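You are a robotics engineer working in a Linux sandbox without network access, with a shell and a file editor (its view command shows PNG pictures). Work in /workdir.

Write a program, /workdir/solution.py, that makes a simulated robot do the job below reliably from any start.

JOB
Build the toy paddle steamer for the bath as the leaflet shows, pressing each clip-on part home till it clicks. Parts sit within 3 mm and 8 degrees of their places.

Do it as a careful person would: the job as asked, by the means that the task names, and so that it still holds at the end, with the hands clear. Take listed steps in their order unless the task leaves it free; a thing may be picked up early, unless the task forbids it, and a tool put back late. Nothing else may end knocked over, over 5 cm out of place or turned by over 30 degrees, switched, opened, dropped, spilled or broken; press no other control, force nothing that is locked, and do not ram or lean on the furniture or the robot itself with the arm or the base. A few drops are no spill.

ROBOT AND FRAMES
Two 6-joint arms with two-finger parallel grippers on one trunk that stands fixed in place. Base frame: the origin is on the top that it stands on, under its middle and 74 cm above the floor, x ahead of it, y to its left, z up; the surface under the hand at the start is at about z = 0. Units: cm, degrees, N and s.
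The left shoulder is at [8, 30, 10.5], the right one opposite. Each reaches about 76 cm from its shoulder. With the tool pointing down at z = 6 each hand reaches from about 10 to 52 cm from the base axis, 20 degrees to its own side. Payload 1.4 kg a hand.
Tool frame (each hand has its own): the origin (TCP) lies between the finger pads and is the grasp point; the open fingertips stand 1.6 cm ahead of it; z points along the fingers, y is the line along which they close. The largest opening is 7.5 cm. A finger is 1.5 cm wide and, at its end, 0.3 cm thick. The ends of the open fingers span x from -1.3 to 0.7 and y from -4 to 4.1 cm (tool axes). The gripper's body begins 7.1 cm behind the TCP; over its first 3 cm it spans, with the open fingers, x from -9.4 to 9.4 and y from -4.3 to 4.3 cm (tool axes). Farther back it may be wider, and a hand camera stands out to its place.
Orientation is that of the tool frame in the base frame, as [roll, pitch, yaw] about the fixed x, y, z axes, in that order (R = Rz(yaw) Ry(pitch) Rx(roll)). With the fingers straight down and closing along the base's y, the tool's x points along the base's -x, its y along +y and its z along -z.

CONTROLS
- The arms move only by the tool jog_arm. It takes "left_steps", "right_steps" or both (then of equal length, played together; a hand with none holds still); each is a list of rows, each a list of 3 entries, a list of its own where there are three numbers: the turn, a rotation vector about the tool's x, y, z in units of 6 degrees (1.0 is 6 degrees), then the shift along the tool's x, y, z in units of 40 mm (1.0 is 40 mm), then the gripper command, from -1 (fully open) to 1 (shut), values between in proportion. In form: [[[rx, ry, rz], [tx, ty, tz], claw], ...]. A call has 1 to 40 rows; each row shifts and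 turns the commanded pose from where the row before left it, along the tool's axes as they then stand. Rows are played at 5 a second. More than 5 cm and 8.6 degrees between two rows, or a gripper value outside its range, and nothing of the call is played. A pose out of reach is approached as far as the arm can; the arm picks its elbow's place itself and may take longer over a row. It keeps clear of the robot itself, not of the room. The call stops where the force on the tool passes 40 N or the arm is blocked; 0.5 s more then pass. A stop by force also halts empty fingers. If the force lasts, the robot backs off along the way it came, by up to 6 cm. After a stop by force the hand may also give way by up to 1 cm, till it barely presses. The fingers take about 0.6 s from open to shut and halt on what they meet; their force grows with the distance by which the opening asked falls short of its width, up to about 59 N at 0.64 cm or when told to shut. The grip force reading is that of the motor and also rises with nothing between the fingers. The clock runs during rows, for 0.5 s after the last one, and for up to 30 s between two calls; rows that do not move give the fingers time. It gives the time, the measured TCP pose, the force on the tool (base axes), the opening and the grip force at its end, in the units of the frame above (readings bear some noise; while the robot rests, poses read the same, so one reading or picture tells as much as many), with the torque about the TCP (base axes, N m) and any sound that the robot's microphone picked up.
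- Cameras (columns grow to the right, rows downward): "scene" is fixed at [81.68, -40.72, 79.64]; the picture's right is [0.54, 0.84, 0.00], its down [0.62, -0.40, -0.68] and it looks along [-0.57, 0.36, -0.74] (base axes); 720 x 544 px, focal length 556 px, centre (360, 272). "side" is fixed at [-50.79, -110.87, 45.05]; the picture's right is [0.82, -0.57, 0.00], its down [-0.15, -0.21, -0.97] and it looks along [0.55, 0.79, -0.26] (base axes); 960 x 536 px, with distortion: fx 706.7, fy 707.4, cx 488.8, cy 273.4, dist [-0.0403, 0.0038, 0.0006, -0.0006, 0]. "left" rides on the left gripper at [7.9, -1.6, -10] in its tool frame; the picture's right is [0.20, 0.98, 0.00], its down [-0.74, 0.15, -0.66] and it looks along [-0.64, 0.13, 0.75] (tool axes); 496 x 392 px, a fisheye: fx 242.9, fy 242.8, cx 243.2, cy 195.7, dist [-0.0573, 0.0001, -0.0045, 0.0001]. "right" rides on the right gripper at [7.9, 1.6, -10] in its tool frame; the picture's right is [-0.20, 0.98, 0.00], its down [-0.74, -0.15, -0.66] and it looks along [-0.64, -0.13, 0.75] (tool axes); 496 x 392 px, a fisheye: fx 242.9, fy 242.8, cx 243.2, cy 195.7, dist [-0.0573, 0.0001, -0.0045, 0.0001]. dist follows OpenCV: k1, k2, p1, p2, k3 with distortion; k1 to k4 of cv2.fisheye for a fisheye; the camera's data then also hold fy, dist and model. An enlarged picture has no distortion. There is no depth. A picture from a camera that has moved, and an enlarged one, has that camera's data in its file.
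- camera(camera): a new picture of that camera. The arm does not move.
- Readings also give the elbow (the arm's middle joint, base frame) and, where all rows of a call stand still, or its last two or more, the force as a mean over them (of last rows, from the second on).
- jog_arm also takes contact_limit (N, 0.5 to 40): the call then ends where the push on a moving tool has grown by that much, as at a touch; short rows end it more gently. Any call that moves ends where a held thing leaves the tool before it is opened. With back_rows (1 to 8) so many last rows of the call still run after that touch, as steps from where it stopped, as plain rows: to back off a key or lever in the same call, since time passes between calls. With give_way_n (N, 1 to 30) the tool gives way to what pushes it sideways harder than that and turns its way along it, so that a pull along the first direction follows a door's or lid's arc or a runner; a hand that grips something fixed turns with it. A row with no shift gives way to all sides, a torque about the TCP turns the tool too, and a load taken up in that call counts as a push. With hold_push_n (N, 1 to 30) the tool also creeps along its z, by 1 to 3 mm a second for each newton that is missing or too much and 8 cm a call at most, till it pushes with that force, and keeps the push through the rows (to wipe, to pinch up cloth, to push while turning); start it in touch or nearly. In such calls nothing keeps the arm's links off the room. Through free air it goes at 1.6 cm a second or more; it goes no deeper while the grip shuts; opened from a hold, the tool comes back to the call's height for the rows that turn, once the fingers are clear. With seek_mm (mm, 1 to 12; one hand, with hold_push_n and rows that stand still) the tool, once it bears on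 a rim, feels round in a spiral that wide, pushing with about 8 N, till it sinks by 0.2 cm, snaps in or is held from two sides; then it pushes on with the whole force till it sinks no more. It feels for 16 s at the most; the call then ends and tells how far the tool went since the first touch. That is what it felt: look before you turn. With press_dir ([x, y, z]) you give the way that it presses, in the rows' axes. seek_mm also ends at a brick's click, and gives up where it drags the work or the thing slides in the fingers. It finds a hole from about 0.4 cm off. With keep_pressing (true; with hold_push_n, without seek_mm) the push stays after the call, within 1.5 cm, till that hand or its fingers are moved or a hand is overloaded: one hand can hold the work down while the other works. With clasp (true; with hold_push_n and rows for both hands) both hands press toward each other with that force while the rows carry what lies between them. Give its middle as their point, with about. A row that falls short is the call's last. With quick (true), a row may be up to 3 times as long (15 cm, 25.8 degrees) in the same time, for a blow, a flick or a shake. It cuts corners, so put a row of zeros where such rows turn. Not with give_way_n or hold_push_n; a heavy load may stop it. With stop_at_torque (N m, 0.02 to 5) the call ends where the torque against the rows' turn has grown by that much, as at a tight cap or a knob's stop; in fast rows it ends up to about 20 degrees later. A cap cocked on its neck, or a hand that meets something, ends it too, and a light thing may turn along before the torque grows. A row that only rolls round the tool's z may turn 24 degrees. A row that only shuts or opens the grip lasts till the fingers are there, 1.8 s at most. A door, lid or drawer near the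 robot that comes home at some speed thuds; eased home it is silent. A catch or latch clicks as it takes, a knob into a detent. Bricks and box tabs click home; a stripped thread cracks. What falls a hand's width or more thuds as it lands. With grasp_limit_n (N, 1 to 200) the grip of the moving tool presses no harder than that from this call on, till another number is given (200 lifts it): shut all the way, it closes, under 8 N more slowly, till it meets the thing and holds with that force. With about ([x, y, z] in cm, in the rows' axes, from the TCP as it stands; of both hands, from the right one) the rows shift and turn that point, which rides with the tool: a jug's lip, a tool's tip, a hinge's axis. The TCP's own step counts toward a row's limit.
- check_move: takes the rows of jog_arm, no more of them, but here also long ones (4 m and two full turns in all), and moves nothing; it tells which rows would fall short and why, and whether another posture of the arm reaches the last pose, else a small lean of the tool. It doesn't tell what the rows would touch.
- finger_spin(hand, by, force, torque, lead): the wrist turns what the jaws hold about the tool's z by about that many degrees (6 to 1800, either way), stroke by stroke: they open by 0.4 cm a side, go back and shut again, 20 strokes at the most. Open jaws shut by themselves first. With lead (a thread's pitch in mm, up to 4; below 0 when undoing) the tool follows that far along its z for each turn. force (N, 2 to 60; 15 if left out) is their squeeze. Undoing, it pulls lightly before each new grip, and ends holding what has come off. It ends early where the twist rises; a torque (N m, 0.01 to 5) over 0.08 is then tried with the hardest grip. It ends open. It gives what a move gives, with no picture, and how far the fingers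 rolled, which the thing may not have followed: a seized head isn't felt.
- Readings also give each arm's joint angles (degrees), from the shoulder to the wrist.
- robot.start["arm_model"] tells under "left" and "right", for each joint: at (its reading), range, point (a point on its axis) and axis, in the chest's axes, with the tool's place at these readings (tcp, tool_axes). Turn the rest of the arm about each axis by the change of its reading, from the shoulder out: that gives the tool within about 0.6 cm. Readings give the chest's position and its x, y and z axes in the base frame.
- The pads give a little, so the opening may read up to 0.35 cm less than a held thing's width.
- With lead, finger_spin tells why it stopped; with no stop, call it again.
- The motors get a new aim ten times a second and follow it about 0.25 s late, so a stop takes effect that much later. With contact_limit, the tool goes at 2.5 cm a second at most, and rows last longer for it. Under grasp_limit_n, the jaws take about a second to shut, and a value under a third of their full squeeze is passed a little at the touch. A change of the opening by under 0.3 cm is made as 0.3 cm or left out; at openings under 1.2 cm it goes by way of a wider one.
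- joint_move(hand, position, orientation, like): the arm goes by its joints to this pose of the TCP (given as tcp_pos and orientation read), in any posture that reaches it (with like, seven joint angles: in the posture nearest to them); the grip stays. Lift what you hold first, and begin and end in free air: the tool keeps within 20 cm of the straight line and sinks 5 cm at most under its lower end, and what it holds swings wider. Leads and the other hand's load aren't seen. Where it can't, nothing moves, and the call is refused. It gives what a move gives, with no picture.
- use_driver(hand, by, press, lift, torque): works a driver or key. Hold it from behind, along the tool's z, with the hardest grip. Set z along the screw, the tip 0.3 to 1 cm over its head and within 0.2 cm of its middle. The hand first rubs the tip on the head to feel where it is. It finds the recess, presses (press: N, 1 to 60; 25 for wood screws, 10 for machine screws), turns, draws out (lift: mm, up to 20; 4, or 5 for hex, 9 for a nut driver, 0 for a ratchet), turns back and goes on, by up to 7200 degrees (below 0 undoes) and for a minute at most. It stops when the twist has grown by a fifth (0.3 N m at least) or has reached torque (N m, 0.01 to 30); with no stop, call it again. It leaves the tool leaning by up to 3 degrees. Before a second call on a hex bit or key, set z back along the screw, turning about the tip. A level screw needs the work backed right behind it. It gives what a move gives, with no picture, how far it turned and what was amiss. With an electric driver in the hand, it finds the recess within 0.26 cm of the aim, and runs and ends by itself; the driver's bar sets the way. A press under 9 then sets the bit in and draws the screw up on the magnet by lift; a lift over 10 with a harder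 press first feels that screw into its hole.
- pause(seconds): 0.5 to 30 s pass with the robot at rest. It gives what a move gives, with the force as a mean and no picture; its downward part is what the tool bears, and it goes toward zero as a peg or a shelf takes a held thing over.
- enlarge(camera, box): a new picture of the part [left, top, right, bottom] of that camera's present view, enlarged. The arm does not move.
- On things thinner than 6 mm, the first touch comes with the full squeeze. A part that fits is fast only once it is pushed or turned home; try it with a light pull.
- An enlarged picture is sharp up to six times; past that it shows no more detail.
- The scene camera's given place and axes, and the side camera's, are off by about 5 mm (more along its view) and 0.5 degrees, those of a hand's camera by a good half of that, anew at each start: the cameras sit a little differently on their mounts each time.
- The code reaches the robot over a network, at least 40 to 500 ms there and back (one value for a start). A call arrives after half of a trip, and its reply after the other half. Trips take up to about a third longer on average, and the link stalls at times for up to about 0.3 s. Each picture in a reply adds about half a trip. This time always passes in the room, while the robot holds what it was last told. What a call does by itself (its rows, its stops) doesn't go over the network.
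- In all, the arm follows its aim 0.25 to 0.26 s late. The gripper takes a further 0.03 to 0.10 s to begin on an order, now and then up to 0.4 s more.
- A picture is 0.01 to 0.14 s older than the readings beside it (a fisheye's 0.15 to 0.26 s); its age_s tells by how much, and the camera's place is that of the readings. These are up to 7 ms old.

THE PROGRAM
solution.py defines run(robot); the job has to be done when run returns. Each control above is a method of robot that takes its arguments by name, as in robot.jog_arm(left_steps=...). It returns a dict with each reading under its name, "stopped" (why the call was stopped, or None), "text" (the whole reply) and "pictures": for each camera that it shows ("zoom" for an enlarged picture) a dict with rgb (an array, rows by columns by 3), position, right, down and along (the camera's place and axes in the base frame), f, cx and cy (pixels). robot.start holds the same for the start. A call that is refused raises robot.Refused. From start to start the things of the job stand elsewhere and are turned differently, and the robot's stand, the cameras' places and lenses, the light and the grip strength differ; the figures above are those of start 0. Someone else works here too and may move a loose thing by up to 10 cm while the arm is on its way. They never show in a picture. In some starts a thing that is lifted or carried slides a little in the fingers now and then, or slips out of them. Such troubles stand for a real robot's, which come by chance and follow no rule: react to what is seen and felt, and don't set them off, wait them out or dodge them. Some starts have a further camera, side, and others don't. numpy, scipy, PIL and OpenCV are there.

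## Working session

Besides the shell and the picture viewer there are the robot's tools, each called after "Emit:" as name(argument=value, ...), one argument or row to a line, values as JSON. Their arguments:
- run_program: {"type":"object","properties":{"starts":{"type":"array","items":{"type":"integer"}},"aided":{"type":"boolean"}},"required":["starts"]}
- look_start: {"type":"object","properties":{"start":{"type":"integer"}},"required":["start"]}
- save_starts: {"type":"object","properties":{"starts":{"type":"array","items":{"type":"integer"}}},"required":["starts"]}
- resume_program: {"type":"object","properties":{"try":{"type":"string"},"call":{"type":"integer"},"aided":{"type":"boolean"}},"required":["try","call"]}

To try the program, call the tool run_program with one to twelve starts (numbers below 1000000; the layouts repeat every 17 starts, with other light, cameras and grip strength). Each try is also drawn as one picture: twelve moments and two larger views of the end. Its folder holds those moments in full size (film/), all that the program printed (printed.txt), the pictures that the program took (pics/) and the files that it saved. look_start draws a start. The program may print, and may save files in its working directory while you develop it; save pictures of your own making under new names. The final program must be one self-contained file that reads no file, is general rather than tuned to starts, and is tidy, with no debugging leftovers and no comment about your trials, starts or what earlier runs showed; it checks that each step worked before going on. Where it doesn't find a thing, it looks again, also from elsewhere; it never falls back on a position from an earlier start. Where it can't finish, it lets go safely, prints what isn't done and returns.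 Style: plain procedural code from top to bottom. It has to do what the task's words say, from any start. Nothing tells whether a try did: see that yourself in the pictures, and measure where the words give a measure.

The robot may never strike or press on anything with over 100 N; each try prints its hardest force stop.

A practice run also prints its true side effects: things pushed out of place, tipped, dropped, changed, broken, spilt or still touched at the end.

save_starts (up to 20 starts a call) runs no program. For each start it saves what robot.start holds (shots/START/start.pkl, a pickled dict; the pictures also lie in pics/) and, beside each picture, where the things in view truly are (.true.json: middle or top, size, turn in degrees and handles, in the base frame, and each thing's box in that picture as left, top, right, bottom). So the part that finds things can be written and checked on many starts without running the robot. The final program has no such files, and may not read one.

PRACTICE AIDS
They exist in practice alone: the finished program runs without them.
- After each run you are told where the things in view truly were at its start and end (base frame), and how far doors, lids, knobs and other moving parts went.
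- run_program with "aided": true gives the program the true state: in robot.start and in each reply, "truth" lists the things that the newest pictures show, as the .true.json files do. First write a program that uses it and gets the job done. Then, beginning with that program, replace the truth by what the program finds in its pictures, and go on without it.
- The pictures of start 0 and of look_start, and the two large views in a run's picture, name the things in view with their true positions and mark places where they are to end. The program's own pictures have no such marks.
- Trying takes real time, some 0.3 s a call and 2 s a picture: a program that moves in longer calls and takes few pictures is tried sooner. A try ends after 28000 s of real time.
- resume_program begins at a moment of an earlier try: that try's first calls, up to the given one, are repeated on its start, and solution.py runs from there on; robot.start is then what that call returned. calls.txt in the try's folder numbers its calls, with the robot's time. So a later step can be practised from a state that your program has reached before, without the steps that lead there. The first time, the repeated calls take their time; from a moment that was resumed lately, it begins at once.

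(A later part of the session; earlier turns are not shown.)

```bash
cd /workdir && cat p/30_fit.py p/35_search.py
```

```text
# ---------------------------------------------------------------- fitting shapes to pictures

OPPONENT = np.array([[0.577, 0.577, 0.577], [1.06, -1.06, 0], [0.61, 0.61, -1.22]], np.float32)


def make_view(picture, camera=None):
    """A pinhole picture, ready for fitting, with its camera's pose."""
    if camera is None:
        camera = given_camera(picture)
    rgb = cv2.GaussianBlur(picture["rgb"].astype(np.float32), (0, 0), 0.7)
    return dict(T=camera, f=picture["f"], c=np.array([picture["cx"], picture["cy"]]) - 0.5, image=rgb @ OPPONENT.T,
                size=np.array(rgb.shape[1::-1]))


def given_camera(picture):
    u, _, vt = np.linalg.svd(np.array([picture["right"], picture["down"], picture["along"]]).T)
    return pose(u @ vt, picture["position"])


def pixels(view, X):
    """Where points in the camera's frame fall in the picture."""
    return view["f"] * X[..., :2] / np.maximum(X[..., 2:], 0.3) + view["c"]


def project(view, points):
    return pixels(view, apply(inv(view["T"]), points))


def rays(view, uv):
    uv = np.asarray(uv, float)
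    return np.concatenate([(uv - view["c"]) / view["f"], np.ones(uv.shape[:-1] + (1,))], -1)


def in_picture(view, uv, margin=2):
    return ((uv > margin) & (uv < view["size"] - 1 - margin)).all(-1)


def cast(view, bodies, uv):
    """The depth, colour and normal of what the bodies (mesh, pose) show at the pixels uv."""
    n = len(uv)
    depth, colour, normal = np.full(n, 1e3), np.full(n, -1), np.zeros((n, 3))
    to_camera, ray = inv(view["T"]), rays(view, uv)
    for shape, T in bodies if n else ():
        M = to_camera @ T
        centre = apply(M, shape["middle"])
        near = np.flatnonzero(norm(np.cross(unit(ray), centre)) < shape["radius"])
        if not len(near) or centre[2] < -shape["radius"]:
            continue
        X, N = apply(M, shape["V"]), shape["N"] @ M[:3, :3].T
        offset = (N * X[shape["F"][:, 0]]).sum(1)
        faces = np.flatnonzero((offset < 0) & (X[shape["F"], 2].max(1) > 0.3))
        corners = X[shape["F"][faces]]
        flat = pixels(view, corners)
        cut = corners[:, :, 2].min(1, keepdims=True) < 0.3
        low = np.where(cut, -1e6, flat.min(1)).astype(np.float32)
        high = np.where(cut, 1e6, flat.max(1)).astype(np.float32)
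        u, v = uv[near].astype(np.float32).T[:, :, None]
        i, j = np.nonzero((u >= low[:, 0]) & (u <= high[:, 0]) & (v >= low[:, 1]) & (v <= high[:, 1]))
        i = near[i]
        hit = (np.einsum("nkc,nc->nk", np.cross(corners, corners[:, [1, 2, 0]])[j], ray[i]) <= 0).all(1)
        i, j = i[hit], faces[j[hit]]
        z = offset[j] / np.minimum((N[j] * ray[i]).sum(1), -1e-12)
        np.minimum.at(depth, i, z)
        first = z <= depth[i]
        colour[i[first]], normal[i[first]] = shape["C"][j[first]], N[j[first]]
    return depth, colour, normal


def edge_points(view, bodies, others, count):
    """About count points on the visible edges of the bodies, which the others may hide."""
    to_camera, ends, names = inv(view["T"]), [], []
    for k, (shape, T) in enumerate(bodies):
        M = to_camera @ T
        facing = (shape["N"] * (shape["V"][shape["F"][:, 0]] - inv(M)[:3, 3])).sum(1) < 0
        a, b = facing[shape["EF"]].T
        chosen = np.flatnonzero((a != b) | (a & shape["sharp"]))
        ends.append(apply(M, shape["V"][shape["E"][chosen]]))
        names.append(np.c_[np.full(len(chosen), k), chosen])
    ends, names = np.vstack(ends), np.vstack(names)
    length = norm(ends[:, 1] - ends[:, 0])
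    step = view["f"] * length / np.maximum(ends[:, :, 2].mean(1), 5.0)
    total = np.r_[0, np.cumsum(step)]
    at = np.arange(1.0, total[-1], 2.0)
    e = np.searchsorted(total, at) - 1
    t = (at - total[e]) / step[e]
    X = ends[e, 0] + t[:, None] * (ends[e, 1] - ends[e, 0])
    seen = np.flatnonzero(in_picture(view, pixels(view, X)) & (X[:, 2] > 2))
    seen = seen[np.unique(np.linspace(0, len(seen) - 1, min(len(seen), int(1.5 * count))).astype(int))]
    e, t, X = e[seen], t[seen], X[seen]
    uv = pixels(view, X)
    along = pixels(view, X + 0.01 * unit(ends[e, 1] - ends[e, 0])) - uv
    across = unit(along)[:, ::-1] * [1, -1]
    sides = cast(view, list(bodies) + list(others), np.vstack([uv - 0.04 * across, uv + 0.04 * across]))
    depth, colour, normal = (s.reshape((2, len(uv)) + s.shape[1:]) for s in sides)
    outline = (np.abs(depth[0] - depth[1]) > 0.1) | (colour[0] != colour[1])
    keep = ((np.abs(depth.min(0) - X[:, 2]) < 0.04) & (outline | ((normal[0] * normal[1]).sum(1) < 0.94))
            & (norm(along) * X[:, 2] > 0.002 * view["f"]))
    return dict(X=apply(view["T"], X[keep]), uv=uv[keep], across=across[keep], colour=colour.T[keep],
                behind=(depth > X[:, 2] + 0.1).T[keep], border=(colour[0] != colour[1])[keep], name=names[e[keep]],
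                t=t[keep])


def sample(image, uv):
    uv = uv.astype(np.float32)
    return cv2.remap(image, uv[..., 0], uv[..., 1], cv2.INTER_LINEAR, borderMode=cv2.BORDER_REPLICATE)


def edge_peaks(view, points, reach):
    """The steps in colour on a line across each edge point: their offsets in pixels and their strengths, 0 to 1."""
    offsets = np.arange(-reach - 2, reach + 3)
    line = points["uv"][:, None] + offsets[:, None] * points["across"][:, None]
    along = 1.5 * points["across"][:, None, ::-1] * [1, -1]
    profile = sum(sample(view["image"], line + k * along) for k in (-1, 0, 1)) / 3
    slope = norm(profile[:, 2:] - profile[:, :-2]) / 2
    a, b, c = slope[:, :-2], slope[:, 1:-1], slope[:, 2:]
    contrast = b / (0.012 * profile[:, 2:-2, 0] + 1.5)
    strength = np.where((b > a) & (b >= c) & in_picture(view, line[:, 2:-2]), contrast ** 2 / (contrast ** 2 + 4), 0)
    strength *= 0.25 + 0.75 * b / (b.max(1, keepdims=True) + 1e-6)
    where = offsets[2:-2] + 0.5 * (a - c) / np.minimum(a - 2 * b + c, -1e-6)
    best = np.argsort(-strength, 1)[:, :4]
    return np.take_along_axis(where, best, 1), np.take_along_axis(strength, best, 1)


def sensitivity(view, points, pivot):
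    """How far each edge point moves across its edge, in pixels, for a turn about the pivot and a shift."""
    X, n = apply(inv(view["T"]), points["X"]), points["across"]
    g = (view["f"] / X[:, 2:] * np.c_[n, -(n * X[:, :2]).sum(1) / X[:, 2]]) @ view["T"][:3, :3].T
    return np.c_[np.cross(points["X"] - pivot, g), g]


def spread(turn, move):
    """The information matrix of a pose known to within these degrees and cm."""
    return np.diag(np.r_[np.radians(np.broadcast_to(turn, 3)), np.broadcast_to(move, 3)] ** -2.0)


def match(J, where, strength, d, sigma):
    """Soft pairing of model edges with steps in the picture: the weight and the aim of each edge point."""
    w = strength * np.exp(-0.5 * ((where - (J @ d)[:, None]) / sigma[:, None]) ** 2)
    total = w.sum(1)
    return total / (total + 0.12), (w * where).sum(1) / (total + 1e-12)


def fit(views, pieces, T, prior, reach, others=(), pivot=None, mean=None, count=300, rounds=3):
    """Fits a body of pieces (mesh, pose in the body) to the views, from T on, searching reach cm round its edges.

    The prior is the information matrix of the pose mean (else T), taken about the body's point pivot.
    """
    pivot = apply(pieces[0][1], pieces[0][0]["middle"]) if pivot is None else pivot
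    mean = T if mean is None else mean
    result = dict(T=T, support=0.0, points=0, data=0 * prior, each=[0.0] * len(views))
    for k in range(rounds):
        centre, rows = apply(T, pivot), []
        for i, view in enumerate(views):
            points = edge_points(view, [(shape, T @ M) for shape, M in pieces], others, count)
            if len(points["uv"]) >= 8:
                scale = view["f"] / np.median(apply(inv(view["T"]), points["X"])[:, 2])
                px = int(np.clip(reach * scale / 2.5 ** k, 3, 40))
                rows.append((sensitivity(view, points, centre), *edge_peaks(view, points, px),
                             np.full(len(points["uv"]), px), np.full(len(points["uv"]), i), points["border"]))
        if not rows:
            break
        J, where, strength, px, index, border = (np.concatenate(column) for column in zip(*rows))
        off, d = difference(T, mean, pivot), np.zeros(6)
        for share in (0.6, 0.45, 0.33, 0.25, 0.18, 0.13, 0.1):
            sigma = np.maximum(share * px, 0.8)
            w, aim = match(J, where, strength, d, sigma)
            JW = J.T * (w / sigma ** 2)
            information = JW @ J + prior
            d = np.linalg.solve(information, JW @ aim - prior @ off)
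        T = nudge(T, d, centre)
        w = match(J, where, strength, d, np.full(len(J), 0.8))[0]
        worth = np.where(border, 1.0, 0.4)
        result = dict(T=T, support=w @ worth / worth.sum(), points=len(w), data=JW @ J,
                      each=[(w * worth)[index == i].sum() / (worth[index == i].sum() + 1e-9)
                            for i in range(len(views))])
    return result


def slide(view, bodies, others, reach, count=150):
    """The shift across the line of sight, of reach cm at most, that lays the bodies' edges best on the picture's."""
    points = edge_points(view, bodies, others, count)
    if len(points["uv"]) < 8:
        return np.zeros(3)
    scale = view["f"] / np.median(apply(inv(view["T"]), points["X"])[:, 2])
    k = min(1.0, 12 / (reach * scale))
    gx, gy = edge_field(cv2.resize(view["image"], None, fx=k, fy=k, interpolation=cv2.INTER_AREA))
    grid = np.stack(np.meshgrid(*[np.arange(-12, 13) * reach * scale * k / 12] * 2), -1).reshape(-1, 2)
    uv = ((points["uv"] + 0.5) * k - 0.5)[:, None] + grid
    double = (points["across"] @ [1, 1j]) ** 2
    score = np.maximum(sample(gx, uv) * double.real[:, None] + sample(gy, uv) * double.imag[:, None], 0).mean(0)
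    best = np.argmax(score * (1 - 0.15 * (norm(grid) / (reach * scale * k)) ** 2))
    return view["T"][:3, :2] @ grid[best] / (k * scale)


def edge_field(image):
    """The picture's edges as vectors at twice their normals' angle, up to 1 long."""
    dx, dy = cv2.Sobel(image, -1, 1, 0, scale=0.125), cv2.Sobel(image, -1, 0, 1, scale=0.125)
    xx, yy, xy = (dx * dx).sum(2), (dy * dy).sum(2), (dx * dy).sum(2)
    scale = xx + yy + (0.025 * image[:, :, 0] + 2.5) ** 2
    return (xx - yy) / scale, 2 * xy / scale


# ---------------------------------------------------------------- finding parts in pictures

# hue, its tolerance and the least saturation of each coloured material
HUES = dict(blue=(218, 16, 0.35), green=(132, 24, 0.25), red=(359, 11, 0.4), tan=(39, 11, 0.27), cream=(50, 14, 0.22),
            brown=(20, 10, 0.33), yellow=(48, 9, 0.5), teal=(180, 17, 0.35), orange=(25, 9, 0.55),
            purple=(275, 24, 0.2), wood=(30, 10, 0.27))


def rise(x, middle, width):
    return 0.5 + 0.5 * np.tanh((x - middle) / width)


def likeness(image, colour):
    """How much each pixel looks like the material, 0 to 1."""
    rgb = np.clip(image @ np.linalg.inv(OPPONENT).T, 0, 255).reshape(-1, image.shape[-2], 3)
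    hue, saturation, value = np.moveaxis(cv2.cvtColor(rgb, cv2.COLOR_RGB2HSV).reshape(image.shape), -1, 0)
    saturation = saturation * value / (value + 8)
    if colour in HUES:
        middle, width, least = HUES[colour]
        return rise(-np.abs((hue - middle + 180) % 360 - 180), -width, 0.4 * width) * rise(saturation, least, 0.07)
    if colour in ("black", "glass", "none", "hand"):
        return rise(-value, -75, 25) * rise(-saturation * value, -30, 12)
    return rise(-saturation, -0.3, 0.07) * rise(value, 110 if colour == "white" else 35, 40 if colour == "white" else 15)


def looking(direction):
    """Camera axes with z along the direction."""
    return turn_between([0, 0, 1], unit(direction))


def aimed(view, point, scale, half):
    """The view turned toward a point, at scale pixels per cm there and half pixels to each side."""
    to = point - view["T"][:3, 3]
    T = pose(view["T"][:3, :3] @ looking(to @ view["T"][:3, :3]), view["T"][:3, 3])
    new = dict(T=T, f=scale * norm(to), c=np.array([half, half], float), size=np.array([2 * half + 1] * 2))
    over = int(np.clip(np.ceil(view["f"] / new["f"]), 1, 4))
    fine = (np.arange((2 * half + 1) * over) + 0.5) / over - 0.5
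    uv = pixels(view, rays(new, np.stack(np.meshgrid(fine, fine), -1)) @ (view["T"][:3, :3].T @ T[:3, :3]).T)
    new["image"] = cv2.resize(sample(view["image"], uv), tuple(new["size"]), interpolation=cv2.INTER_AREA)
    return new


def body_points(view, bodies, others, count):
    """A grid of pixels on the bodies, with the colour that each should show."""
    corners = np.vstack([project(view, apply(T, shape["V"])) for shape, T in bodies])
    low, high = np.maximum(corners.min(0), 0), np.minimum(corners.max(0), view["size"] - 1)
    if (high <= low).any():
        return np.zeros((0, 2)), np.zeros(0, int)
    step = np.sqrt(np.prod(high - low) / count)
    uv = np.stack(np.meshgrid(*[np.arange(a + 0.43 * step, b, step) for a, b in zip(low, high)]), -1).reshape(-1, 2)
    depth, colour, _ = cast(view, bodies, uv)
    keep = (colour >= 0) & (depth <= cast(view, others, uv)[0])
    return uv[keep], colour[keep]


def beyond(points, distance):
    """Pixels just outside the outline, with the colour just inside it."""
    outline = points["behind"].any(1) & points["border"]
    side = points["behind"][outline, 1].astype(int)
    uv = points["uv"][outline] + distance * (2 * side[:, None] - 1) * points["across"][outline]
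    return uv, points["colour"][outline][np.arange(len(side)), 1 - side]


TEMPLATE_RADIUS = 18
TEMPLATES = {}


def templates(kind):
    """The part's edges and colours as seen from all round: (axes, pixels, edge angles, colours, weights) each."""
    if kind not in TEMPLATES:
        shape, TEMPLATES[kind] = SHAPES[kind], []
        k = np.arange(160) + 0.5
        z, a = 1 - k / 80, k * 2.39996
        directions = np.c_[np.sqrt(1 - z * z) * np.cos(a), np.sqrt(1 - z * z) * np.sin(a), z]
        if kind in ROUND:
            directions = np.array([ry(a)[:, 2] for a in range(5, 180, 10)])
        elif kind == "shaft":
            directions = np.array([rx(a)[:, 2] for a in range(-85, 5, 10)])
        for direction in directions:
            axes, far = looking(direction), 40.0
            view = dict(T=pose(axes, shape["middle"] - far * direction), f=4 * TEMPLATE_RADIUS * far / shape["radius"],
                        c=np.array([200.0, 200.0]), size=np.array([401, 401]))
            edges = edge_points(view, [(shape, HERE)], (), 120)
            groups = [(edges["uv"], np.angle(edges["across"] @ [1, 1j]), np.where(edges["border"], 1, 0.4), 48, 0.6)]
            for (uv, colour), count, weight in ((body_points(view, [(shape, HERE)], (), 120), 24, 0.3),
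                                                (beyond(edges, 10), 16, -0.15)):
                groups.append((uv, colour, np.ones(len(uv)), count, weight))
            chosen = []
            for uv, what, worth, count, weight in groups:
                pick = np.linspace(0, len(uv) - 1, count).astype(int)
                chosen.append(((uv[pick] - 200) / 4 @ [1, 1j], what[pick], weight * worth[pick] / worth[pick].sum()))
            at, what, weight = zip(*chosen)
            TEMPLATES[kind].append((axes, np.concatenate(at), what[0], np.concatenate(what[1:]), np.concatenate(weight)))
    return TEMPLATES[kind]


def guesses(view, kind, point, radius, allowed, number):
    """The poses within radius of the point that match the picture best, coarsely."""
    shape = SHAPES[kind]
    scale = TEMPLATE_RADIUS / shape["radius"]
    reach = int(np.ceil(radius * scale / 2)) * 2
    half = reach + TEMPLATE_RADIUS + 6
    small = aimed(view, point, scale, half)
    gx, gy = edge_field(small["image"])
    maps = [cv2.GaussianBlur(cv2.dilate(np.maximum(gx * np.cos(a) + gy * np.sin(a), 0), np.ones((2, 2))), (0, 0), 0.8)
            for a in np.arange(12) * np.pi / 6]
    colours = np.unique(shape["C"])
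    maps = np.array(maps + [likeness(small["image"], COLOURS[c]) for c in colours], np.float32)
    side = 2 * half + 1
    grid = np.stack(np.meshgrid(*[np.arange(-reach, reach + 1, 2)] * 2), -1).reshape(-1, 2)
    grid = grid[norm(grid) <= reach + 1]
    offsets, found = (grid[:, 1] + half) * side + grid[:, 0] + half, []
    spins = np.arange(0, 360, 12)
    turns = np.array([small["T"][:3, :3] @ rz(a) for a in spins])
    for axes, at, angles, colour, weight in templates(kind):
        R = turns @ axes.T
        use = np.flatnonzero(allowed(R))
        if len(use):
            a = np.radians(spins[use])[:, None]
            xy = at * np.exp(1j * a)
            channel = np.c_[np.round((angles + a) * 12 / np.pi).astype(int) % 12,
                            np.tile(12 + np.searchsorted(colours, colour), (len(use), 1))]
            index = (channel * side + np.round(xy.imag).astype(int)) * side + np.round(xy.real).astype(int)
            score = weight.astype(np.float32) @ maps.ravel()[index[:, :, None] + offsets]
            found += zip(score.max(1), R[use], grid[score.argmax(1)])
    chosen = []
    for score, R, uv in sorted(found, key=lambda f: -f[0])[:40 * number]:
        middle = apply(small["T"], rays(small, uv + half) * norm(point - small["T"][:3, 3]))
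        T = pose(R, middle - R @ shape["middle"])
        if len(chosen) < number and not any(alike(kind, T, other, 0.3 * shape["radius"], 22) for other in chosen):
            chosen.append(T)
    return chosen


def symmetries(kind):
    """The turns about a part's middle that leave its look as it is; round parts may also spin freely."""
    half_turns = [rz(0), rz(180)]
    if kind == "ballast":
        return [rz(a) @ rx(b) for a in range(0, 360, 90) for b in (0, 180)]
    if kind == "shaft":
        return [R @ ry(a) for R in half_turns for a in range(0, 360, 30)]
    if kind in ("ring", "barrel"):
        return [rx(0), rx(180)]
    return half_turns if kind in ("motor", "knob", "guard", "wheelhouse") else half_turns[:1]


SYMMETRIES = {kind: np.array(symmetries(kind), float) for kind in SHAPES}


def nearest_twin(kind, T, other):
    """Of the poses that look like T, the one that is turned most like the other."""
    options = T[:3, :3] @ SYMMETRIES[kind]
    if kind in ROUND:
        R = options[np.argmax(options[:, :, 2] @ other[:3, 2])]
        R = turn_between(other[:3, 2], R[:, 2]) @ other[:3, :3]
    else:
        R = options[np.argmax((options * other[:3, :3]).sum((1, 2)))]
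    return pose(R, apply(T, SHAPES[kind]["middle"]) - R @ SHAPES[kind]["middle"])


def alike(kind, A, B, move, turn):
    middle = SHAPES[kind]["middle"]
    return (norm(apply(A, middle) - apply(B, middle)) < move
            and angle(nearest_twin(kind, A, B)[:3, :3] @ B[:3, :3].T) < turn)


def colour_match(view, shape, T, others):
    """The share of the part's pixels that have its colour, less a little for that colour just outside it."""
    def share(uv, colour):
        inside = in_picture(view, uv, 0)
        if inside.sum() < 4:
            return 0.0
        seen, colour = sample(view["image"], uv[inside][None]), colour[inside]
        return sum(likeness(seen[:, colour == c], COLOURS[c]).sum() for c in np.unique(colour)) / len(colour)

    distance = 0.2 * view["f"] / norm(apply(T, shape["middle"]) - view["T"][:3, 3])
    outside = beyond(edge_points(view, [(shape, T)], others, 60), distance)
    return share(*body_points(view, [(shape, T)], others, 150)), share(*outside)


def search(view, kind, point, radius, allowed, others=(), depth=1.0, number=8):
    """The best fit of a part within radius of the point, whose distance from the camera is known to within depth."""
    shape, found = SHAPES[kind], []
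    sight = looking(point - view["T"][:3, 3])
    prior = spread(25, 1)
    prior[3:, 3:] = sight @ np.diag(np.array([1.0, 1.0, depth]) ** -2.0) @ sight.T
    for T in guesses(view, kind, point, radius, allowed, number):
        result = fit([view], [(shape, HERE)], T, prior, 0.25 * shape["radius"], others, count=100, rounds=2)
        found.append((result["support"], result["T"], T))
    best = []
    for _, T, mean in sorted(found, key=lambda f: -f[0])[:(number + 1) // 2]:
        result = fit([view], [(shape, HERE)], T, prior, 0.12 * shape["radius"], others, mean=mean, count=200)
        inside, outside = colour_match(view, shape, result["T"], others)
        plain = kind in ("ballast", "cabin", "mast")
        result["colour"] = inside
        result["score"] = result["support"] * (0.4 + 0.6 * inside) * (1 if plain else 1 - 0.4 * outside)
        best.append(result)
    return max(best, key=lambda r: r["score"], default=dict(score=0.0, support=0.0, points=0, T=None))
```

```bash
cd /workdir && cat p/40_arm.py p/45_room.py p/50_look.py
```

```text
# ---------------------------------------------------------------- the arms

# A posture holds the angles of the base, shoulder and elbow and of the wrist's pitch, sway and roll.
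SIDE = dict(left=1, right=-1)
LOWEST = np.array([-140, -80, -70, -87, -87, -117])
HIGHEST = np.array([140, 115, 82, 87, 87, 117])
LINKS = np.array([(0, 0, 0), (2, 0, 0), (0, 0, 26.4), (24.5, 0, 6), (7.4, 0, 0), (0, 0, 0)])
AXES = (2, 1, 1, 1, 2, 0)
TOOL = pose(ry(90), (16.63, 0, -4.4))
WIDEST = 7.5

# The errors of an arm's readings: joint offsets, the shoulder's pose, a part that passes as the arm moves on,
# and the pose of the camera's mount about the fingertips. Turns are in radians.
OFFSETS, FOOT, PASSING, MOUNT = (slice(k, k + 6) for k in range(0, 24, 6))
DOUBT = np.r_[[0.04] * 6, [0.01] * 3, 2.5, 2.5, 0.2, [0.0025] * 3, [0.06] * 3, [0.006] * 3, [0.05] * 3]


def chain(q):
    """The frames of the six joints and of the tool, seen from the shoulder, for one posture or many."""
    q, T, frames = np.radians(q), HERE, []
    for j, axis in enumerate(AXES):
        a, b = (axis + 1) % 3, (axis + 2) % 3
        M = np.zeros(q.shape[:-1] + (4, 4)) + pose(None, LINKS[j])
        M[..., a, a] = M[..., b, b] = np.cos(q[..., j])
        M[..., b, a] = np.sin(q[..., j])
        M[..., a, b] = -M[..., b, a]
        T = T @ M
        frames.append(T)
    return np.stack(frames + [T @ TOOL], -3)


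def solve(T):
    """The postures that put the tool at the poses T, seen from the shoulder; not a number where none does."""
    R = T[..., :3, :3] @ TOOL[:3, :3].T
    x, y, z = np.moveaxis(T[..., :3, 3] - R @ TOOL[:3, 3], -1, 0)
    base = np.arctan2(y, x)
    c, s = np.cos(base)[..., None], np.sin(base)[..., None]
    ahead, aside = c * R[..., 0, :] + s * R[..., 1, :], c * R[..., 1, :] - s * R[..., 0, :]
    pitch = np.arctan2(-R[..., 2, 0], ahead[..., 0])
    u, v = np.hypot(x, y) - LINKS[1, 0] - LINKS[4, 0] * np.cos(pitch), z + LINKS[4, 0] * np.sin(pitch)
    upper, lower, far = norm(LINKS[2]), norm(LINKS[3]), np.hypot(u, v)
    with np.errstate(invalid="ignore", divide="ignore"):
        shoulder = np.arctan2(u, v) - np.arccos((upper ** 2 + far ** 2 - lower ** 2) / (2 * upper * far))
    forearm = (np.arctan2(upper * np.cos(shoulder) - v, u - upper * np.sin(shoulder))
               + np.arctan2(LINKS[3, 2], LINKS[3, 0]))
    return np.degrees(np.stack([base, shoulder, forearm - shoulder, pitch - forearm,
                                np.arcsin(np.clip(aside[..., 0], -1, 1)),
                                np.arctan2(-aside[..., 2], aside[..., 1])], -1))


def leeway(q):
    """How far the postures lie inside the joints' limits."""
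    return np.nan_to_num(np.minimum(q - LOWEST, HIGHEST - q).min(-1), nan=-99)


def slip(d):
    return pose(rot(d[:3]), d[3:])


def tool_reading(hand, reply):
    R = Rotation.from_euler("xyz", reply[hand + "_orientation"], degrees=True).as_matrix()
    return pose(R, reply[hand + "_tcp_pos"])


def make_arm(robot, hand):
    lens = robot.start["pictures"][hand]
    arm = dict(robot=robot, hand=hand, shoulder=shift(6, 30 * SIDE[hand], 10.5), errors=np.zeros(24),
               doubt=np.diag(DOUBT ** 2), lens=lens, held=None, located=False, opening=WIDEST,
               camera=inv(tool_reading(hand, robot.start)) @ given_camera(lens))
    read(arm, robot.start)
    arm["aim"] = arm["q"]
    return arm


def read(arm, reply):
    """Takes in the readings of a reply."""
    hand = arm["hand"]
    q = solve(inv(arm["shoulder"]) @ tool_reading(hand, reply))
    keep = np.ones(24)
    keep[PASSING] = np.exp(-norm(q - arm.get("q", q)) / 40)
    arm["errors"] = arm["errors"] * keep
    arm["doubt"] = arm["doubt"] * np.outer(keep, keep) + np.diag((1 - keep ** 2) * DOUBT ** 2)
    arm.update(q=q, gap=reply[hand + "_finger_gap"], force=np.array(reply[hand + "_wrist_force"]), reply=reply)


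def frames_of(arm, q=None, errors=None):
    """Where the joints and the tool truly are, at the present posture or at others."""
    errors = arm["errors"] if errors is None else errors
    frames = arm["shoulder"] @ slip(errors[FOOT]) @ chain((arm["q"] if q is None else q) + np.degrees(errors[OFFSETS]))
    frames[..., 6, :, :] = frames[..., 6, :, :] @ slip(errors[PASSING])
    return frames


def tool(arm, q=None):
    return frames_of(arm, q)[..., 6, :, :]


def mount(arm, errors=None):
    """The camera's pose in the tool's frame."""
    return slip((arm["errors"] if errors is None else errors)[MOUNT]) @ arm["camera"]


def posture(arm, T):
    """The joint readings at which the tool truly is at the poses T."""
    errors = arm["errors"]
    return (solve(inv(arm["shoulder"] @ slip(errors[FOOT])) @ T @ inv(slip(errors[PASSING])))
            - np.degrees(errors[OFFSETS]))


def jacobian(arm, point, q=None):
    """How a point that rides with the tool moves, in cm for each radian of each joint."""
    frames = frames_of(arm, q)[..., :6, :, :]
    axes = np.stack([frames[..., j, :3, axis] for j, axis in enumerate(AXES)], -2)
    return np.swapaxes(np.cross(axes, point[..., None, :] - frames[..., :3, 3]), -1, -2)


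def between(a, b, cm, degrees):
    """Postures from just after a up to b, so close that the tool shifts and turns by no more than this."""
    T = chain(np.linspace(a, b, 9))[:, 6]
    turn = np.degrees(norm(rotvec(np.swapaxes(T[:-1, :3, :3], 1, 2) @ T[1:, :3, :3])))
    count = int(np.ceil(8.2 * max(norm(np.diff(T[:, :3, 3], axis=0)).max() / cm, turn.max() / degrees, 0.01)))
    return np.linspace(a, b, count + 1)[1:]


def jog(arm, postures, opening=None, cm=4.0, degrees=8.0, rest=1, **options):
    """Leads the arm's command through the postures, then holds it for rest rows. Tells whether it got there."""
    arm["opening"] = arm["opening"] if opening is None else float(np.clip(opening, 0, WIDEST))
    path = [arm["aim"]]
    for q in postures:
        path.extend(between(path[-1], q, cm, degrees))
    path += [path[-1]] * rest
    T, claw = chain(np.array(path))[:, 6], 1 - 2 * arm["opening"] / WIDEST
    steps = [inv(a) @ b for a, b in zip(T, T[1:])]
    rows = [[(np.degrees(rotvec(D[:3, :3])) / 6).tolist(), (D[:3, 3] / 4).tolist(), claw] for D in steps]
    for k in range(0, len(rows), 40):
        read(arm, arm["robot"].jog_arm(**{arm["hand"] + "_steps": rows[k:k + 40]}, **options))
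        if arm["reply"]["stopped"]:
            arm["aim"] = arm["q"]
            return False
    arm["aim"] = path[-1]
    return True


# ---------------------------------------------------------------- keeping clear of things

CELL = 0.2
RINGS = np.array([0, 1, 2, 3, 5, 7, 10, 14, 19, 25, 32])
CORNER, CELLS = np.array([-30.0, -85.0]), (525, 850)


@cache
def skin(kind):
    """Points close together all over a shape."""
    shape, chance = SHAPES[kind], np.random.default_rng(0)
    faces = np.repeat(shape["F"], np.ceil(shape["area"] / 0.007).astype(int), 0)
    points = (shape["V"][faces] * chance.dirichlet([1, 1, 1], len(faces))[:, :, None]).sum(1)
    return chance.permutation(np.vstack([points, shape["V"]]))


def cells(corner, shape, points):
    ij = np.clip(((points[..., :2] - corner) / CELL).astype(int), 0, np.array(shape[:2]) - 1)
    return ij[..., 0], ij[..., 1]


def pile(corner, heights, points):
    np.maximum.at(heights, cells(corner, heights.shape, points), points[:, 2].astype(np.float32))


def make_field(corner, heights):
    """For each cell of a height map, the greatest heights within rings of growing size."""
    layers = [heights]
    for k in range(1, RINGS[-1] + 1):
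        heights = cv2.dilate(heights, cv2.getStructuringElement(cv2.MORPH_CROSS if k % 2 else cv2.MORPH_RECT, (3, 3)))
        if k in RINGS:
            layers.append(heights)
    return dict(corner=corner, layers=np.stack(layers, -1))


def clearance(field, centres, radii):
    """The least gap between each set of balls and the things of the field."""
    above = centres[..., 2:].astype(np.float32) - field["layers"][cells(field["corner"], field["layers"].shape, centres)]
    across = (np.r_[0, RINGS[:-1] + 0.5] * CELL).astype(np.float32)
    distance = np.sqrt((np.maximum(above, 0) ** 2 + across ** 2).min(-1)) + np.minimum(above[..., 0], 0)
    return (np.minimum(distance, RINGS[-1] * CELL) - radii).min(-1)


def fixed_heights(world):
    """The height map of the table with the board, the leaflet's stand and the robot's own feet."""
    boat, xy = world["boat"], CORNER + CELL * (np.moveaxis(np.indices(CELLS), 0, -1) + 0.5)
    x, y = np.moveaxis((xy - boat[:2, 3]) @ boat[:2, :2], -1, 0)
    low, high = SHAPES["board"]["V"].min(0), SHAPES["board"]["V"].max(0)
    heights = np.where((x > low[0]) & (x < high[0]) & (y > low[1]) & (y < high[1]), BOARD_TOP, 0).astype(np.float32)
    pile(CORNER, heights, apply(boat, skin("board")))
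    leaflet = (np.abs(x) < 24) & (y > 9.5)
    heights[leaflet] = np.minimum(1.7 * (y[leaflet] - 9), 34)
    left, right = (frames_of(arm)[0, :2, 3] for arm in world["arms"].values())
    across = unit(left - right)
    xy = (xy - (left + right) / 2) @ np.array([(across[1], -across[0]), across]).T + (6, 0)
    for side in SIDE.values():
        heights[(np.abs(xy - (6, 30 * side)) < (4.2, 10.2)).all(-1)] = 2
        heights[norm(xy - (6, 30 * side)) < 5] = 15
    heights[norm(xy) < 5.6] = 12
    heights[(np.abs(xy + (10, 0)) < (13, 3)).all(-1)] = 99
    return heights


def room(world, without=None):
    """The field of all that stands on the table, but for one part."""
    heights = world["ground"].copy()
    for part in world["parts"]:
        if part is not without and part["T"] is not None:
            pile(CORNER, heights, apply(part["T"], skin(part["kind"])))
    return make_field(CORNER, heights)


def own_field(kind, T, floor):
    """The field of one part alone, on a floor of this height."""
    reach = SHAPES[kind]["radius"] + 7
    corner = apply(T, SHAPES[kind]["middle"])[:2] - reach
    heights = np.full((int(2 * reach / CELL),) * 2, floor, np.float32)
    pile(corner, heights, apply(T, skin(kind)))
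    return make_field(corner, heights)


def hand_balls():
    """Balls that fill the hand, fingertips first: x, y, z, radius and the share of the opening that they move by."""
    balls = []
    for below in (0.12, 0.45, 0.85, 1.35, 2.0, 2.8, 3.7, 4.8, 6.0, 7.2):
        z = FINGER[0, 0] - below
        back, front, inner, outer = (np.interp(-z, -FINGER[:, 0], column) for column in FINGER[:, 1:].T)
        r = (outer - inner) / 2
        for x in np.linspace(back + r, front - r, int(np.clip((front - back) / (4 * r) + 1.5, 4, 5))):
            balls += [(x, side * (inner + r), z, r, side / 2) for side in (1, -1)]
    balls += [(-8.9, side * 1.3, -6.6, 1.2, side / 2) for side in (1, -1)]
    balls += [(x, y, -7.7, 1.8, 0) for x in (-8.3, -5.5, -2.7, 0.1) for y in (-3, -1, 1, 3)]
    balls += [(-4.4, 0, z, 3.6, 0) for z in (-11, -14.5)]
    balls += [(x, y, z, r, 0) for x, z, r in ((8.8, -11.2, 2.1), (5.5, -12.5, 1.2), (2, -12.5, 1.2)) for y in (-1.5, 1.5)]
    return np.array(balls)


HAND = hand_balls()


def hand_clearance(field, T, opening, balls=HAND):
    """The clearance of the hand at each of the poses T."""
    local = balls[:, :3] + np.multiply.outer(np.multiply.outer(opening, balls[:, 4]), [0, 1, 0])
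    return clearance(field, local @ np.swapaxes(T[:, :3, :3], 1, 2) + T[:, None, :3, 3], balls[:, 3])


def arm_clearance(field, frames):
    """The clearance of the forearm and wrist from the field, and of the hand from its own upper arm."""
    shoulder, elbow, wrist, hand = (frames[:, j, None, :3, 3] for j in (1, 2, 3, 4))
    balls = np.concatenate([elbow + np.linspace(0, 1, 5)[:, None] * (wrist - elbow), hand], 1)
    T = frames[:, 6]
    ends = np.array([(9, 0, -11), (0, 0, 0), (-8, 0, -7)]) @ np.swapaxes(T[:, :3, :3], 1, 2) + T[:, None, :3, 3]
    share = np.clip(((ends - shoulder) * (elbow - shoulder)).sum(-1, keepdims=True) / norm(LINKS[2]) ** 2, 0, 1)
    return np.minimum(clearance(field, balls, 4.8), norm(ends - shoulder - share * (elbow - shoulder)).min(1) - 7)


def clearance_at(arm, field, q, opening):
    """The clearance of the arm and of what it holds, at each of the postures q."""
    frames = frames_of(arm, q)
    T = frames[:, 6]
    gap = np.minimum(hand_clearance(field, T, opening), arm_clearance(field, frames))
    if arm["held"]:
        kind = arm["held"]["kind"]
        points = apply(arm["held"]["grip"], skin(kind)[:int(80 * SHAPES[kind]["radius"])])
        gap = np.minimum(gap, clearance(field, points @ np.swapaxes(T[:, :3, :3], 1, 2) + T[:, None, :3, 3], 0.1))
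    return gap


def raised(arm, q, height):
    """A posture near q with the tool higher by about this much; the tool leans outward where it has to."""
    for lean in (0, 1, 2, 3):
        T = shift(0, 0, height) @ tool(arm, q)
        T[:3, :3] = rot(-np.radians(lean * height) * frames_of(arm, q)[1, :3, 1]) @ T[:3, :3]
        if leeway(posture(arm, T)) > 0:
            return posture(arm, T)
    return q - [0, 1.3 * height, 0, 0, 0, 0]


def travel(world, arm, goal, opening=None):
    """Takes the arm to a posture by the lowest of some ways that keeps clear of everything."""
    field, start = room(world, arm["held"]), arm["aim"]
    width = arm["gap"] if arm["held"] else max(arm["gap"], opening or 0)
    ends = chain(np.array([start, goal]))[:, 6, :3, 3]
    room_at_ends = clearance_at(arm, field, np.array([start, goal]), width)
    margin = 1.2 if arm["located"] else 1.6
    ways = [[goal]] + [[raised(arm, start, a), raised(arm, goal, b), goal] for a, b in
                       ((2, 2), (5, 2), (2, 5), (5, 5), (10, 5), (5, 10), (10, 10), (16, 16))]
    ways += [[raised(arm, start, h), np.r_[start[0], -15, 15, 45, 0, start[5]], np.r_[goal[0], -15, 15, 45, 0, goal[5]],
              raised(arm, goal, h), goal] for h in (5, 12)]
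    tried = []
    for way in ways:
        q = np.vstack([between(a, b, 0.8, 3) for a, b in zip([start] + way, way)])
        away = norm(chain(q)[:, 6, None, :3, 3] - ends)
        needed = np.minimum(margin, (room_at_ends - 0.3 + 0.25 * away).min(1))
        tried.append(((clearance_at(arm, field, q, width) - needed).min(), way))
        if tried[-1][0] >= 0:
            break
    note("travel", arm["hand"], goal, len(tried), "short %.2f" % max(t[0] for t in tried))  #DEV
    return jog(arm, max(tried, key=lambda t: t[0])[1], opening)


# ---------------------------------------------------------------- looking, and learning where the hands truly are

def jaws(arm):
    """The shapes and poses of the two fingers and the palm."""
    T = tool(arm)
    return [(finger, T @ shift(0, side * arm["gap"] / 2, 0)) for side, finger in FINGERS.items()] + [(PALM, T)]


def bodies(world, without=None):
    """The shapes and poses of the parts whose places are known."""
    return [(SHAPES[part["kind"]], part["T"]) for part in world["parts"] if part["T"] is not None and part is not without]


def camera(arm):
    return tool(arm) @ mount(arm)


def hand_view(arm, point, radius):
    """An enlarged picture of the hand's camera that shows radius cm round the point."""
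    lens, X = arm["lens"], apply(inv(camera(arm)), point)
    size, off = np.array(lens["rgb"].shape[1::-1]), np.arctan2(norm(X[:2]), X[2])
    half = np.clip(lens["f"] * np.arctan(radius / norm(X)), 41, size.min() / 2 - 10)
    middle = [lens["cx"], lens["cy"]] + lens["f"] * off * (1 + lens["dist"][0] * off ** 2) * unit(X[:2])
    middle = np.clip(middle, half + 1, size - half - 1)
    reply = arm["robot"].enlarge(camera=arm["hand"], box=[int(v) for v in np.r_[middle - half, middle + half]])
    return make_view(reply["pictures"]["zoom"], camera(arm))


def find_mount(arm):
    """Finds the camera's place on the hand from the outlines of the open fingers. Tells whether they showed well."""
    view, T = hand_view(arm, apply(tool(arm), [-1, 0, -1]), 8), tool(arm)
    pieces, palm = [(finger, inv(T) @ M) for finger, M in jaws(arm)[:2]], jaws(arm)[2:]
    best = max((fit([view], pieces, T @ shift(*start), spread(0.001, 0.4), reach, palm, np.zeros(3), T, rounds=4)
                for start in ((0, 0, 0), (0.25, 0, -0.3), (-0.25, 0, 0.3)) for reach in (0.4, 0.15)),
               key=lambda result: result["support"])
    note("mount", arm["hand"], best["support"], (inv(T) @ best["T"])[:3, 3])  #DEV
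    show("mount", view, [(f, best["T"] @ M) for f, M in pieces])  #DEV
    if best["support"] > 0.45:
        arm["errors"][MOUNT][3:] -= (inv(T) @ best["T"])[:3, 3]
    return best["support"] > 0.45


def camera_shift(arm, errors, reference, local):
    """How the camera that these errors give lies off a reference pose, and how that changes with each error."""
    def off(e):
        return difference(frames_of(arm, errors=e)[6] @ mount(arm, e), reference, local)

    here = off(errors)
    return here, np.array([off(errors + 1e-5 * step) - here for step in np.eye(24)]).T / 1e-5


def locate(world, arm, view, landmarks, point, start=HERE):
    """Corrects the arm's errors and the view's pose by fitting landmarks near the point. Tells whether they fitted."""
    before, local = arm["errors"], apply(inv(view["T"]), point)
    floor = np.linalg.inv(spread(0.04, 0.015))
    H = camera_shift(arm, before, view["T"], local)[1]
    expected = H @ arm["doubt"] @ H.T + floor
    prior, reach = np.linalg.inv(expected), min(2 * np.sqrt(np.trace(expected[3:, 3:])), 1.2)
    others = jaws(arm) + [body for body in bodies(world) if not any(body[1] is T for _, T in landmarks)]
    result = dict(support=-1)
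    for wide in (reach, 0.5 * reach, 2 * reach):
        if result["support"] < 0.68:
            T = fit([view], landmarks, start, prior, wide, others, point, HERE, 400, 2 + (wide > 0.4))["T"]
            result = max(result, fit([view], landmarks, T, prior, 0.1, others, point, HERE, 700, 1),
                         key=lambda r: r["support"])
    d = difference(result["T"], HERE, point)
    note("locate", arm["hand"], "reach %.2f support %.2f n %d" % (reach, result["support"], result["points"]),  #DEV
         np.degrees(d[:3]), d[3:], "chi %.1f" % (d @ prior @ d))  #DEV
    show("locate", view, [(s, result["T"] @ T) for s, T in landmarks], others)  #DEV
    if result["support"] < 0.55 or result["points"] < 60 or d @ prior @ d > 80:
        return False
    view["T"] = inv(result["T"]) @ view["T"]
    for _ in range(3):
        off, H = camera_shift(arm, arm["errors"], view["T"], local)
        expected = H @ arm["doubt"] @ H.T + floor
        gain = arm["doubt"] @ H.T @ np.linalg.inv(expected)
        arm["errors"] = before + gain @ (H @ (arm["errors"] - before) - off)
    learnt = expected - np.linalg.inv(np.linalg.inv(expected) + result["data"])
    arm["doubt"] = arm["doubt"] - gain @ learnt @ gain.T
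    return True


def at_height(view, uv, z):
    """The points at this height that the pixels show."""
    ray = rays(view, uv) @ view["T"][:3, :3].T
    return view["T"][:3, 3] + ray * (z - view["T"][2, 3]) / np.minimum(ray[..., 2:], -1e-3)


def gaze(arm, point, distance, lean, sway=0, roll=0):
    """The posture at which the camera looks at the point from this far, with the tool leaning outward and aside."""
    outward = np.degrees(np.arctan2(*(point - arm["shoulder"][:3, 3])[1::-1]))
    R = rz(outward) @ ry(90 - lean) @ rz(sway) @ rx(roll) @ TOOL[:3, :3]
    return posture(arm, pose(R, point - R @ apply(mount(arm), [0, 0, distance])))


def all_pixels(view):
    return np.moveaxis(np.indices(view["size"][::-1])[::-1], 0, -1)


def spot_hull(arm):
    """Looks for the hull from where the hand is. Gives the view and the hull's pose in it, or nothing."""
    view = hand_view(arm, apply(camera(arm), [0, 0, 30]), 40)
    X = at_height(view, all_pixels(view), 3)
    blue = likeness(view["image"], "blue") * (np.abs(X[..., :2] - (40, 0)) < (22, 45)).all(-1)
    point = X[np.unravel_index(cv2.GaussianBlur(blue, (0, 0), 20).argmax(), blue.shape)]
    view = hand_view(arm, point, 22)
    result = search(view, "hull", point, 9, lambda R: R[:, 2, 2] > 0.94, jaws(arm), depth=4)
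    note("hull", result["score"], result["support"])  #DEV
    show("hull", view, [(SHAPES["hull"], result["T"])], jaws(arm))  #DEV
    return (view, result["T"]) if result["support"] > 0.6 else None


def landmarks_of(world):
    """The board and the boat as far as it is built."""
    return [(SHAPES[p["kind"]], p["T"]) for p in world["parts"] if p["seated"]] + [(SHAPES["board"], world["boat"])]


def calibrate(world, arm):
    """Finds the hull, and learns the arm's errors by looking at it in several postures. Tells whether that worked."""
    side, mounted, seen = SIDE[arm["hand"]], False, None
    for base, shoulder, roll in ((45, 5, 0), (30, 0, 30), (55, 10, -30), (15, -5, 0), (65, 5, 0), (40, -20, 60)):
        jog(arm, [np.array([-side * base, shoulder, 5 - shoulder / 2, 66, 0, roll])], WIDEST)
        mounted = mounted or find_mount(arm)
        seen = spot_hull(arm)
        if seen:
            view, T = seen
            if world["boat"] is None:
                world["boat"] = pose(turn_between(T[:3, 2], UP) @ T[:3, :3], np.r_[T[:2, 3], BOARD_TOP])
                world["parts"].append(dict(kind="hull", T=world["boat"].copy(), seated=True))
                world["ground"] = fixed_heights(world)
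            if locate(world, arm, view, landmarks_of(world), world["boat"][:3, 3], T @ inv(world["boat"])):
                break
    else:
        return False
    middle, good = apply(world["boat"], [0, 0, 2]), 0
    for distance, lean, sway, roll in ((29, 18, 0, 0), (28, 18, 20, 60), (28, 20, -20, -60), (26, 30, 0, 0),
                                       (26, 20, -20, 25), (26, 20, 20, -25)):
        q = gaze(arm, middle, distance, lean, sway, roll)
        if leeway(q) > 0 and good < 4:
            travel(world, arm, q)
            good += locate(world, arm, hand_view(arm, middle, 18), landmarks_of(world), middle)
            arm["located"] = good >= 2
    note("errors", np.degrees(arm["errors"][:9]), arm["errors"][9:12], np.degrees(arm["errors"][18:21]), arm["errors"][21:])  #DEV
    return arm["located"]
```

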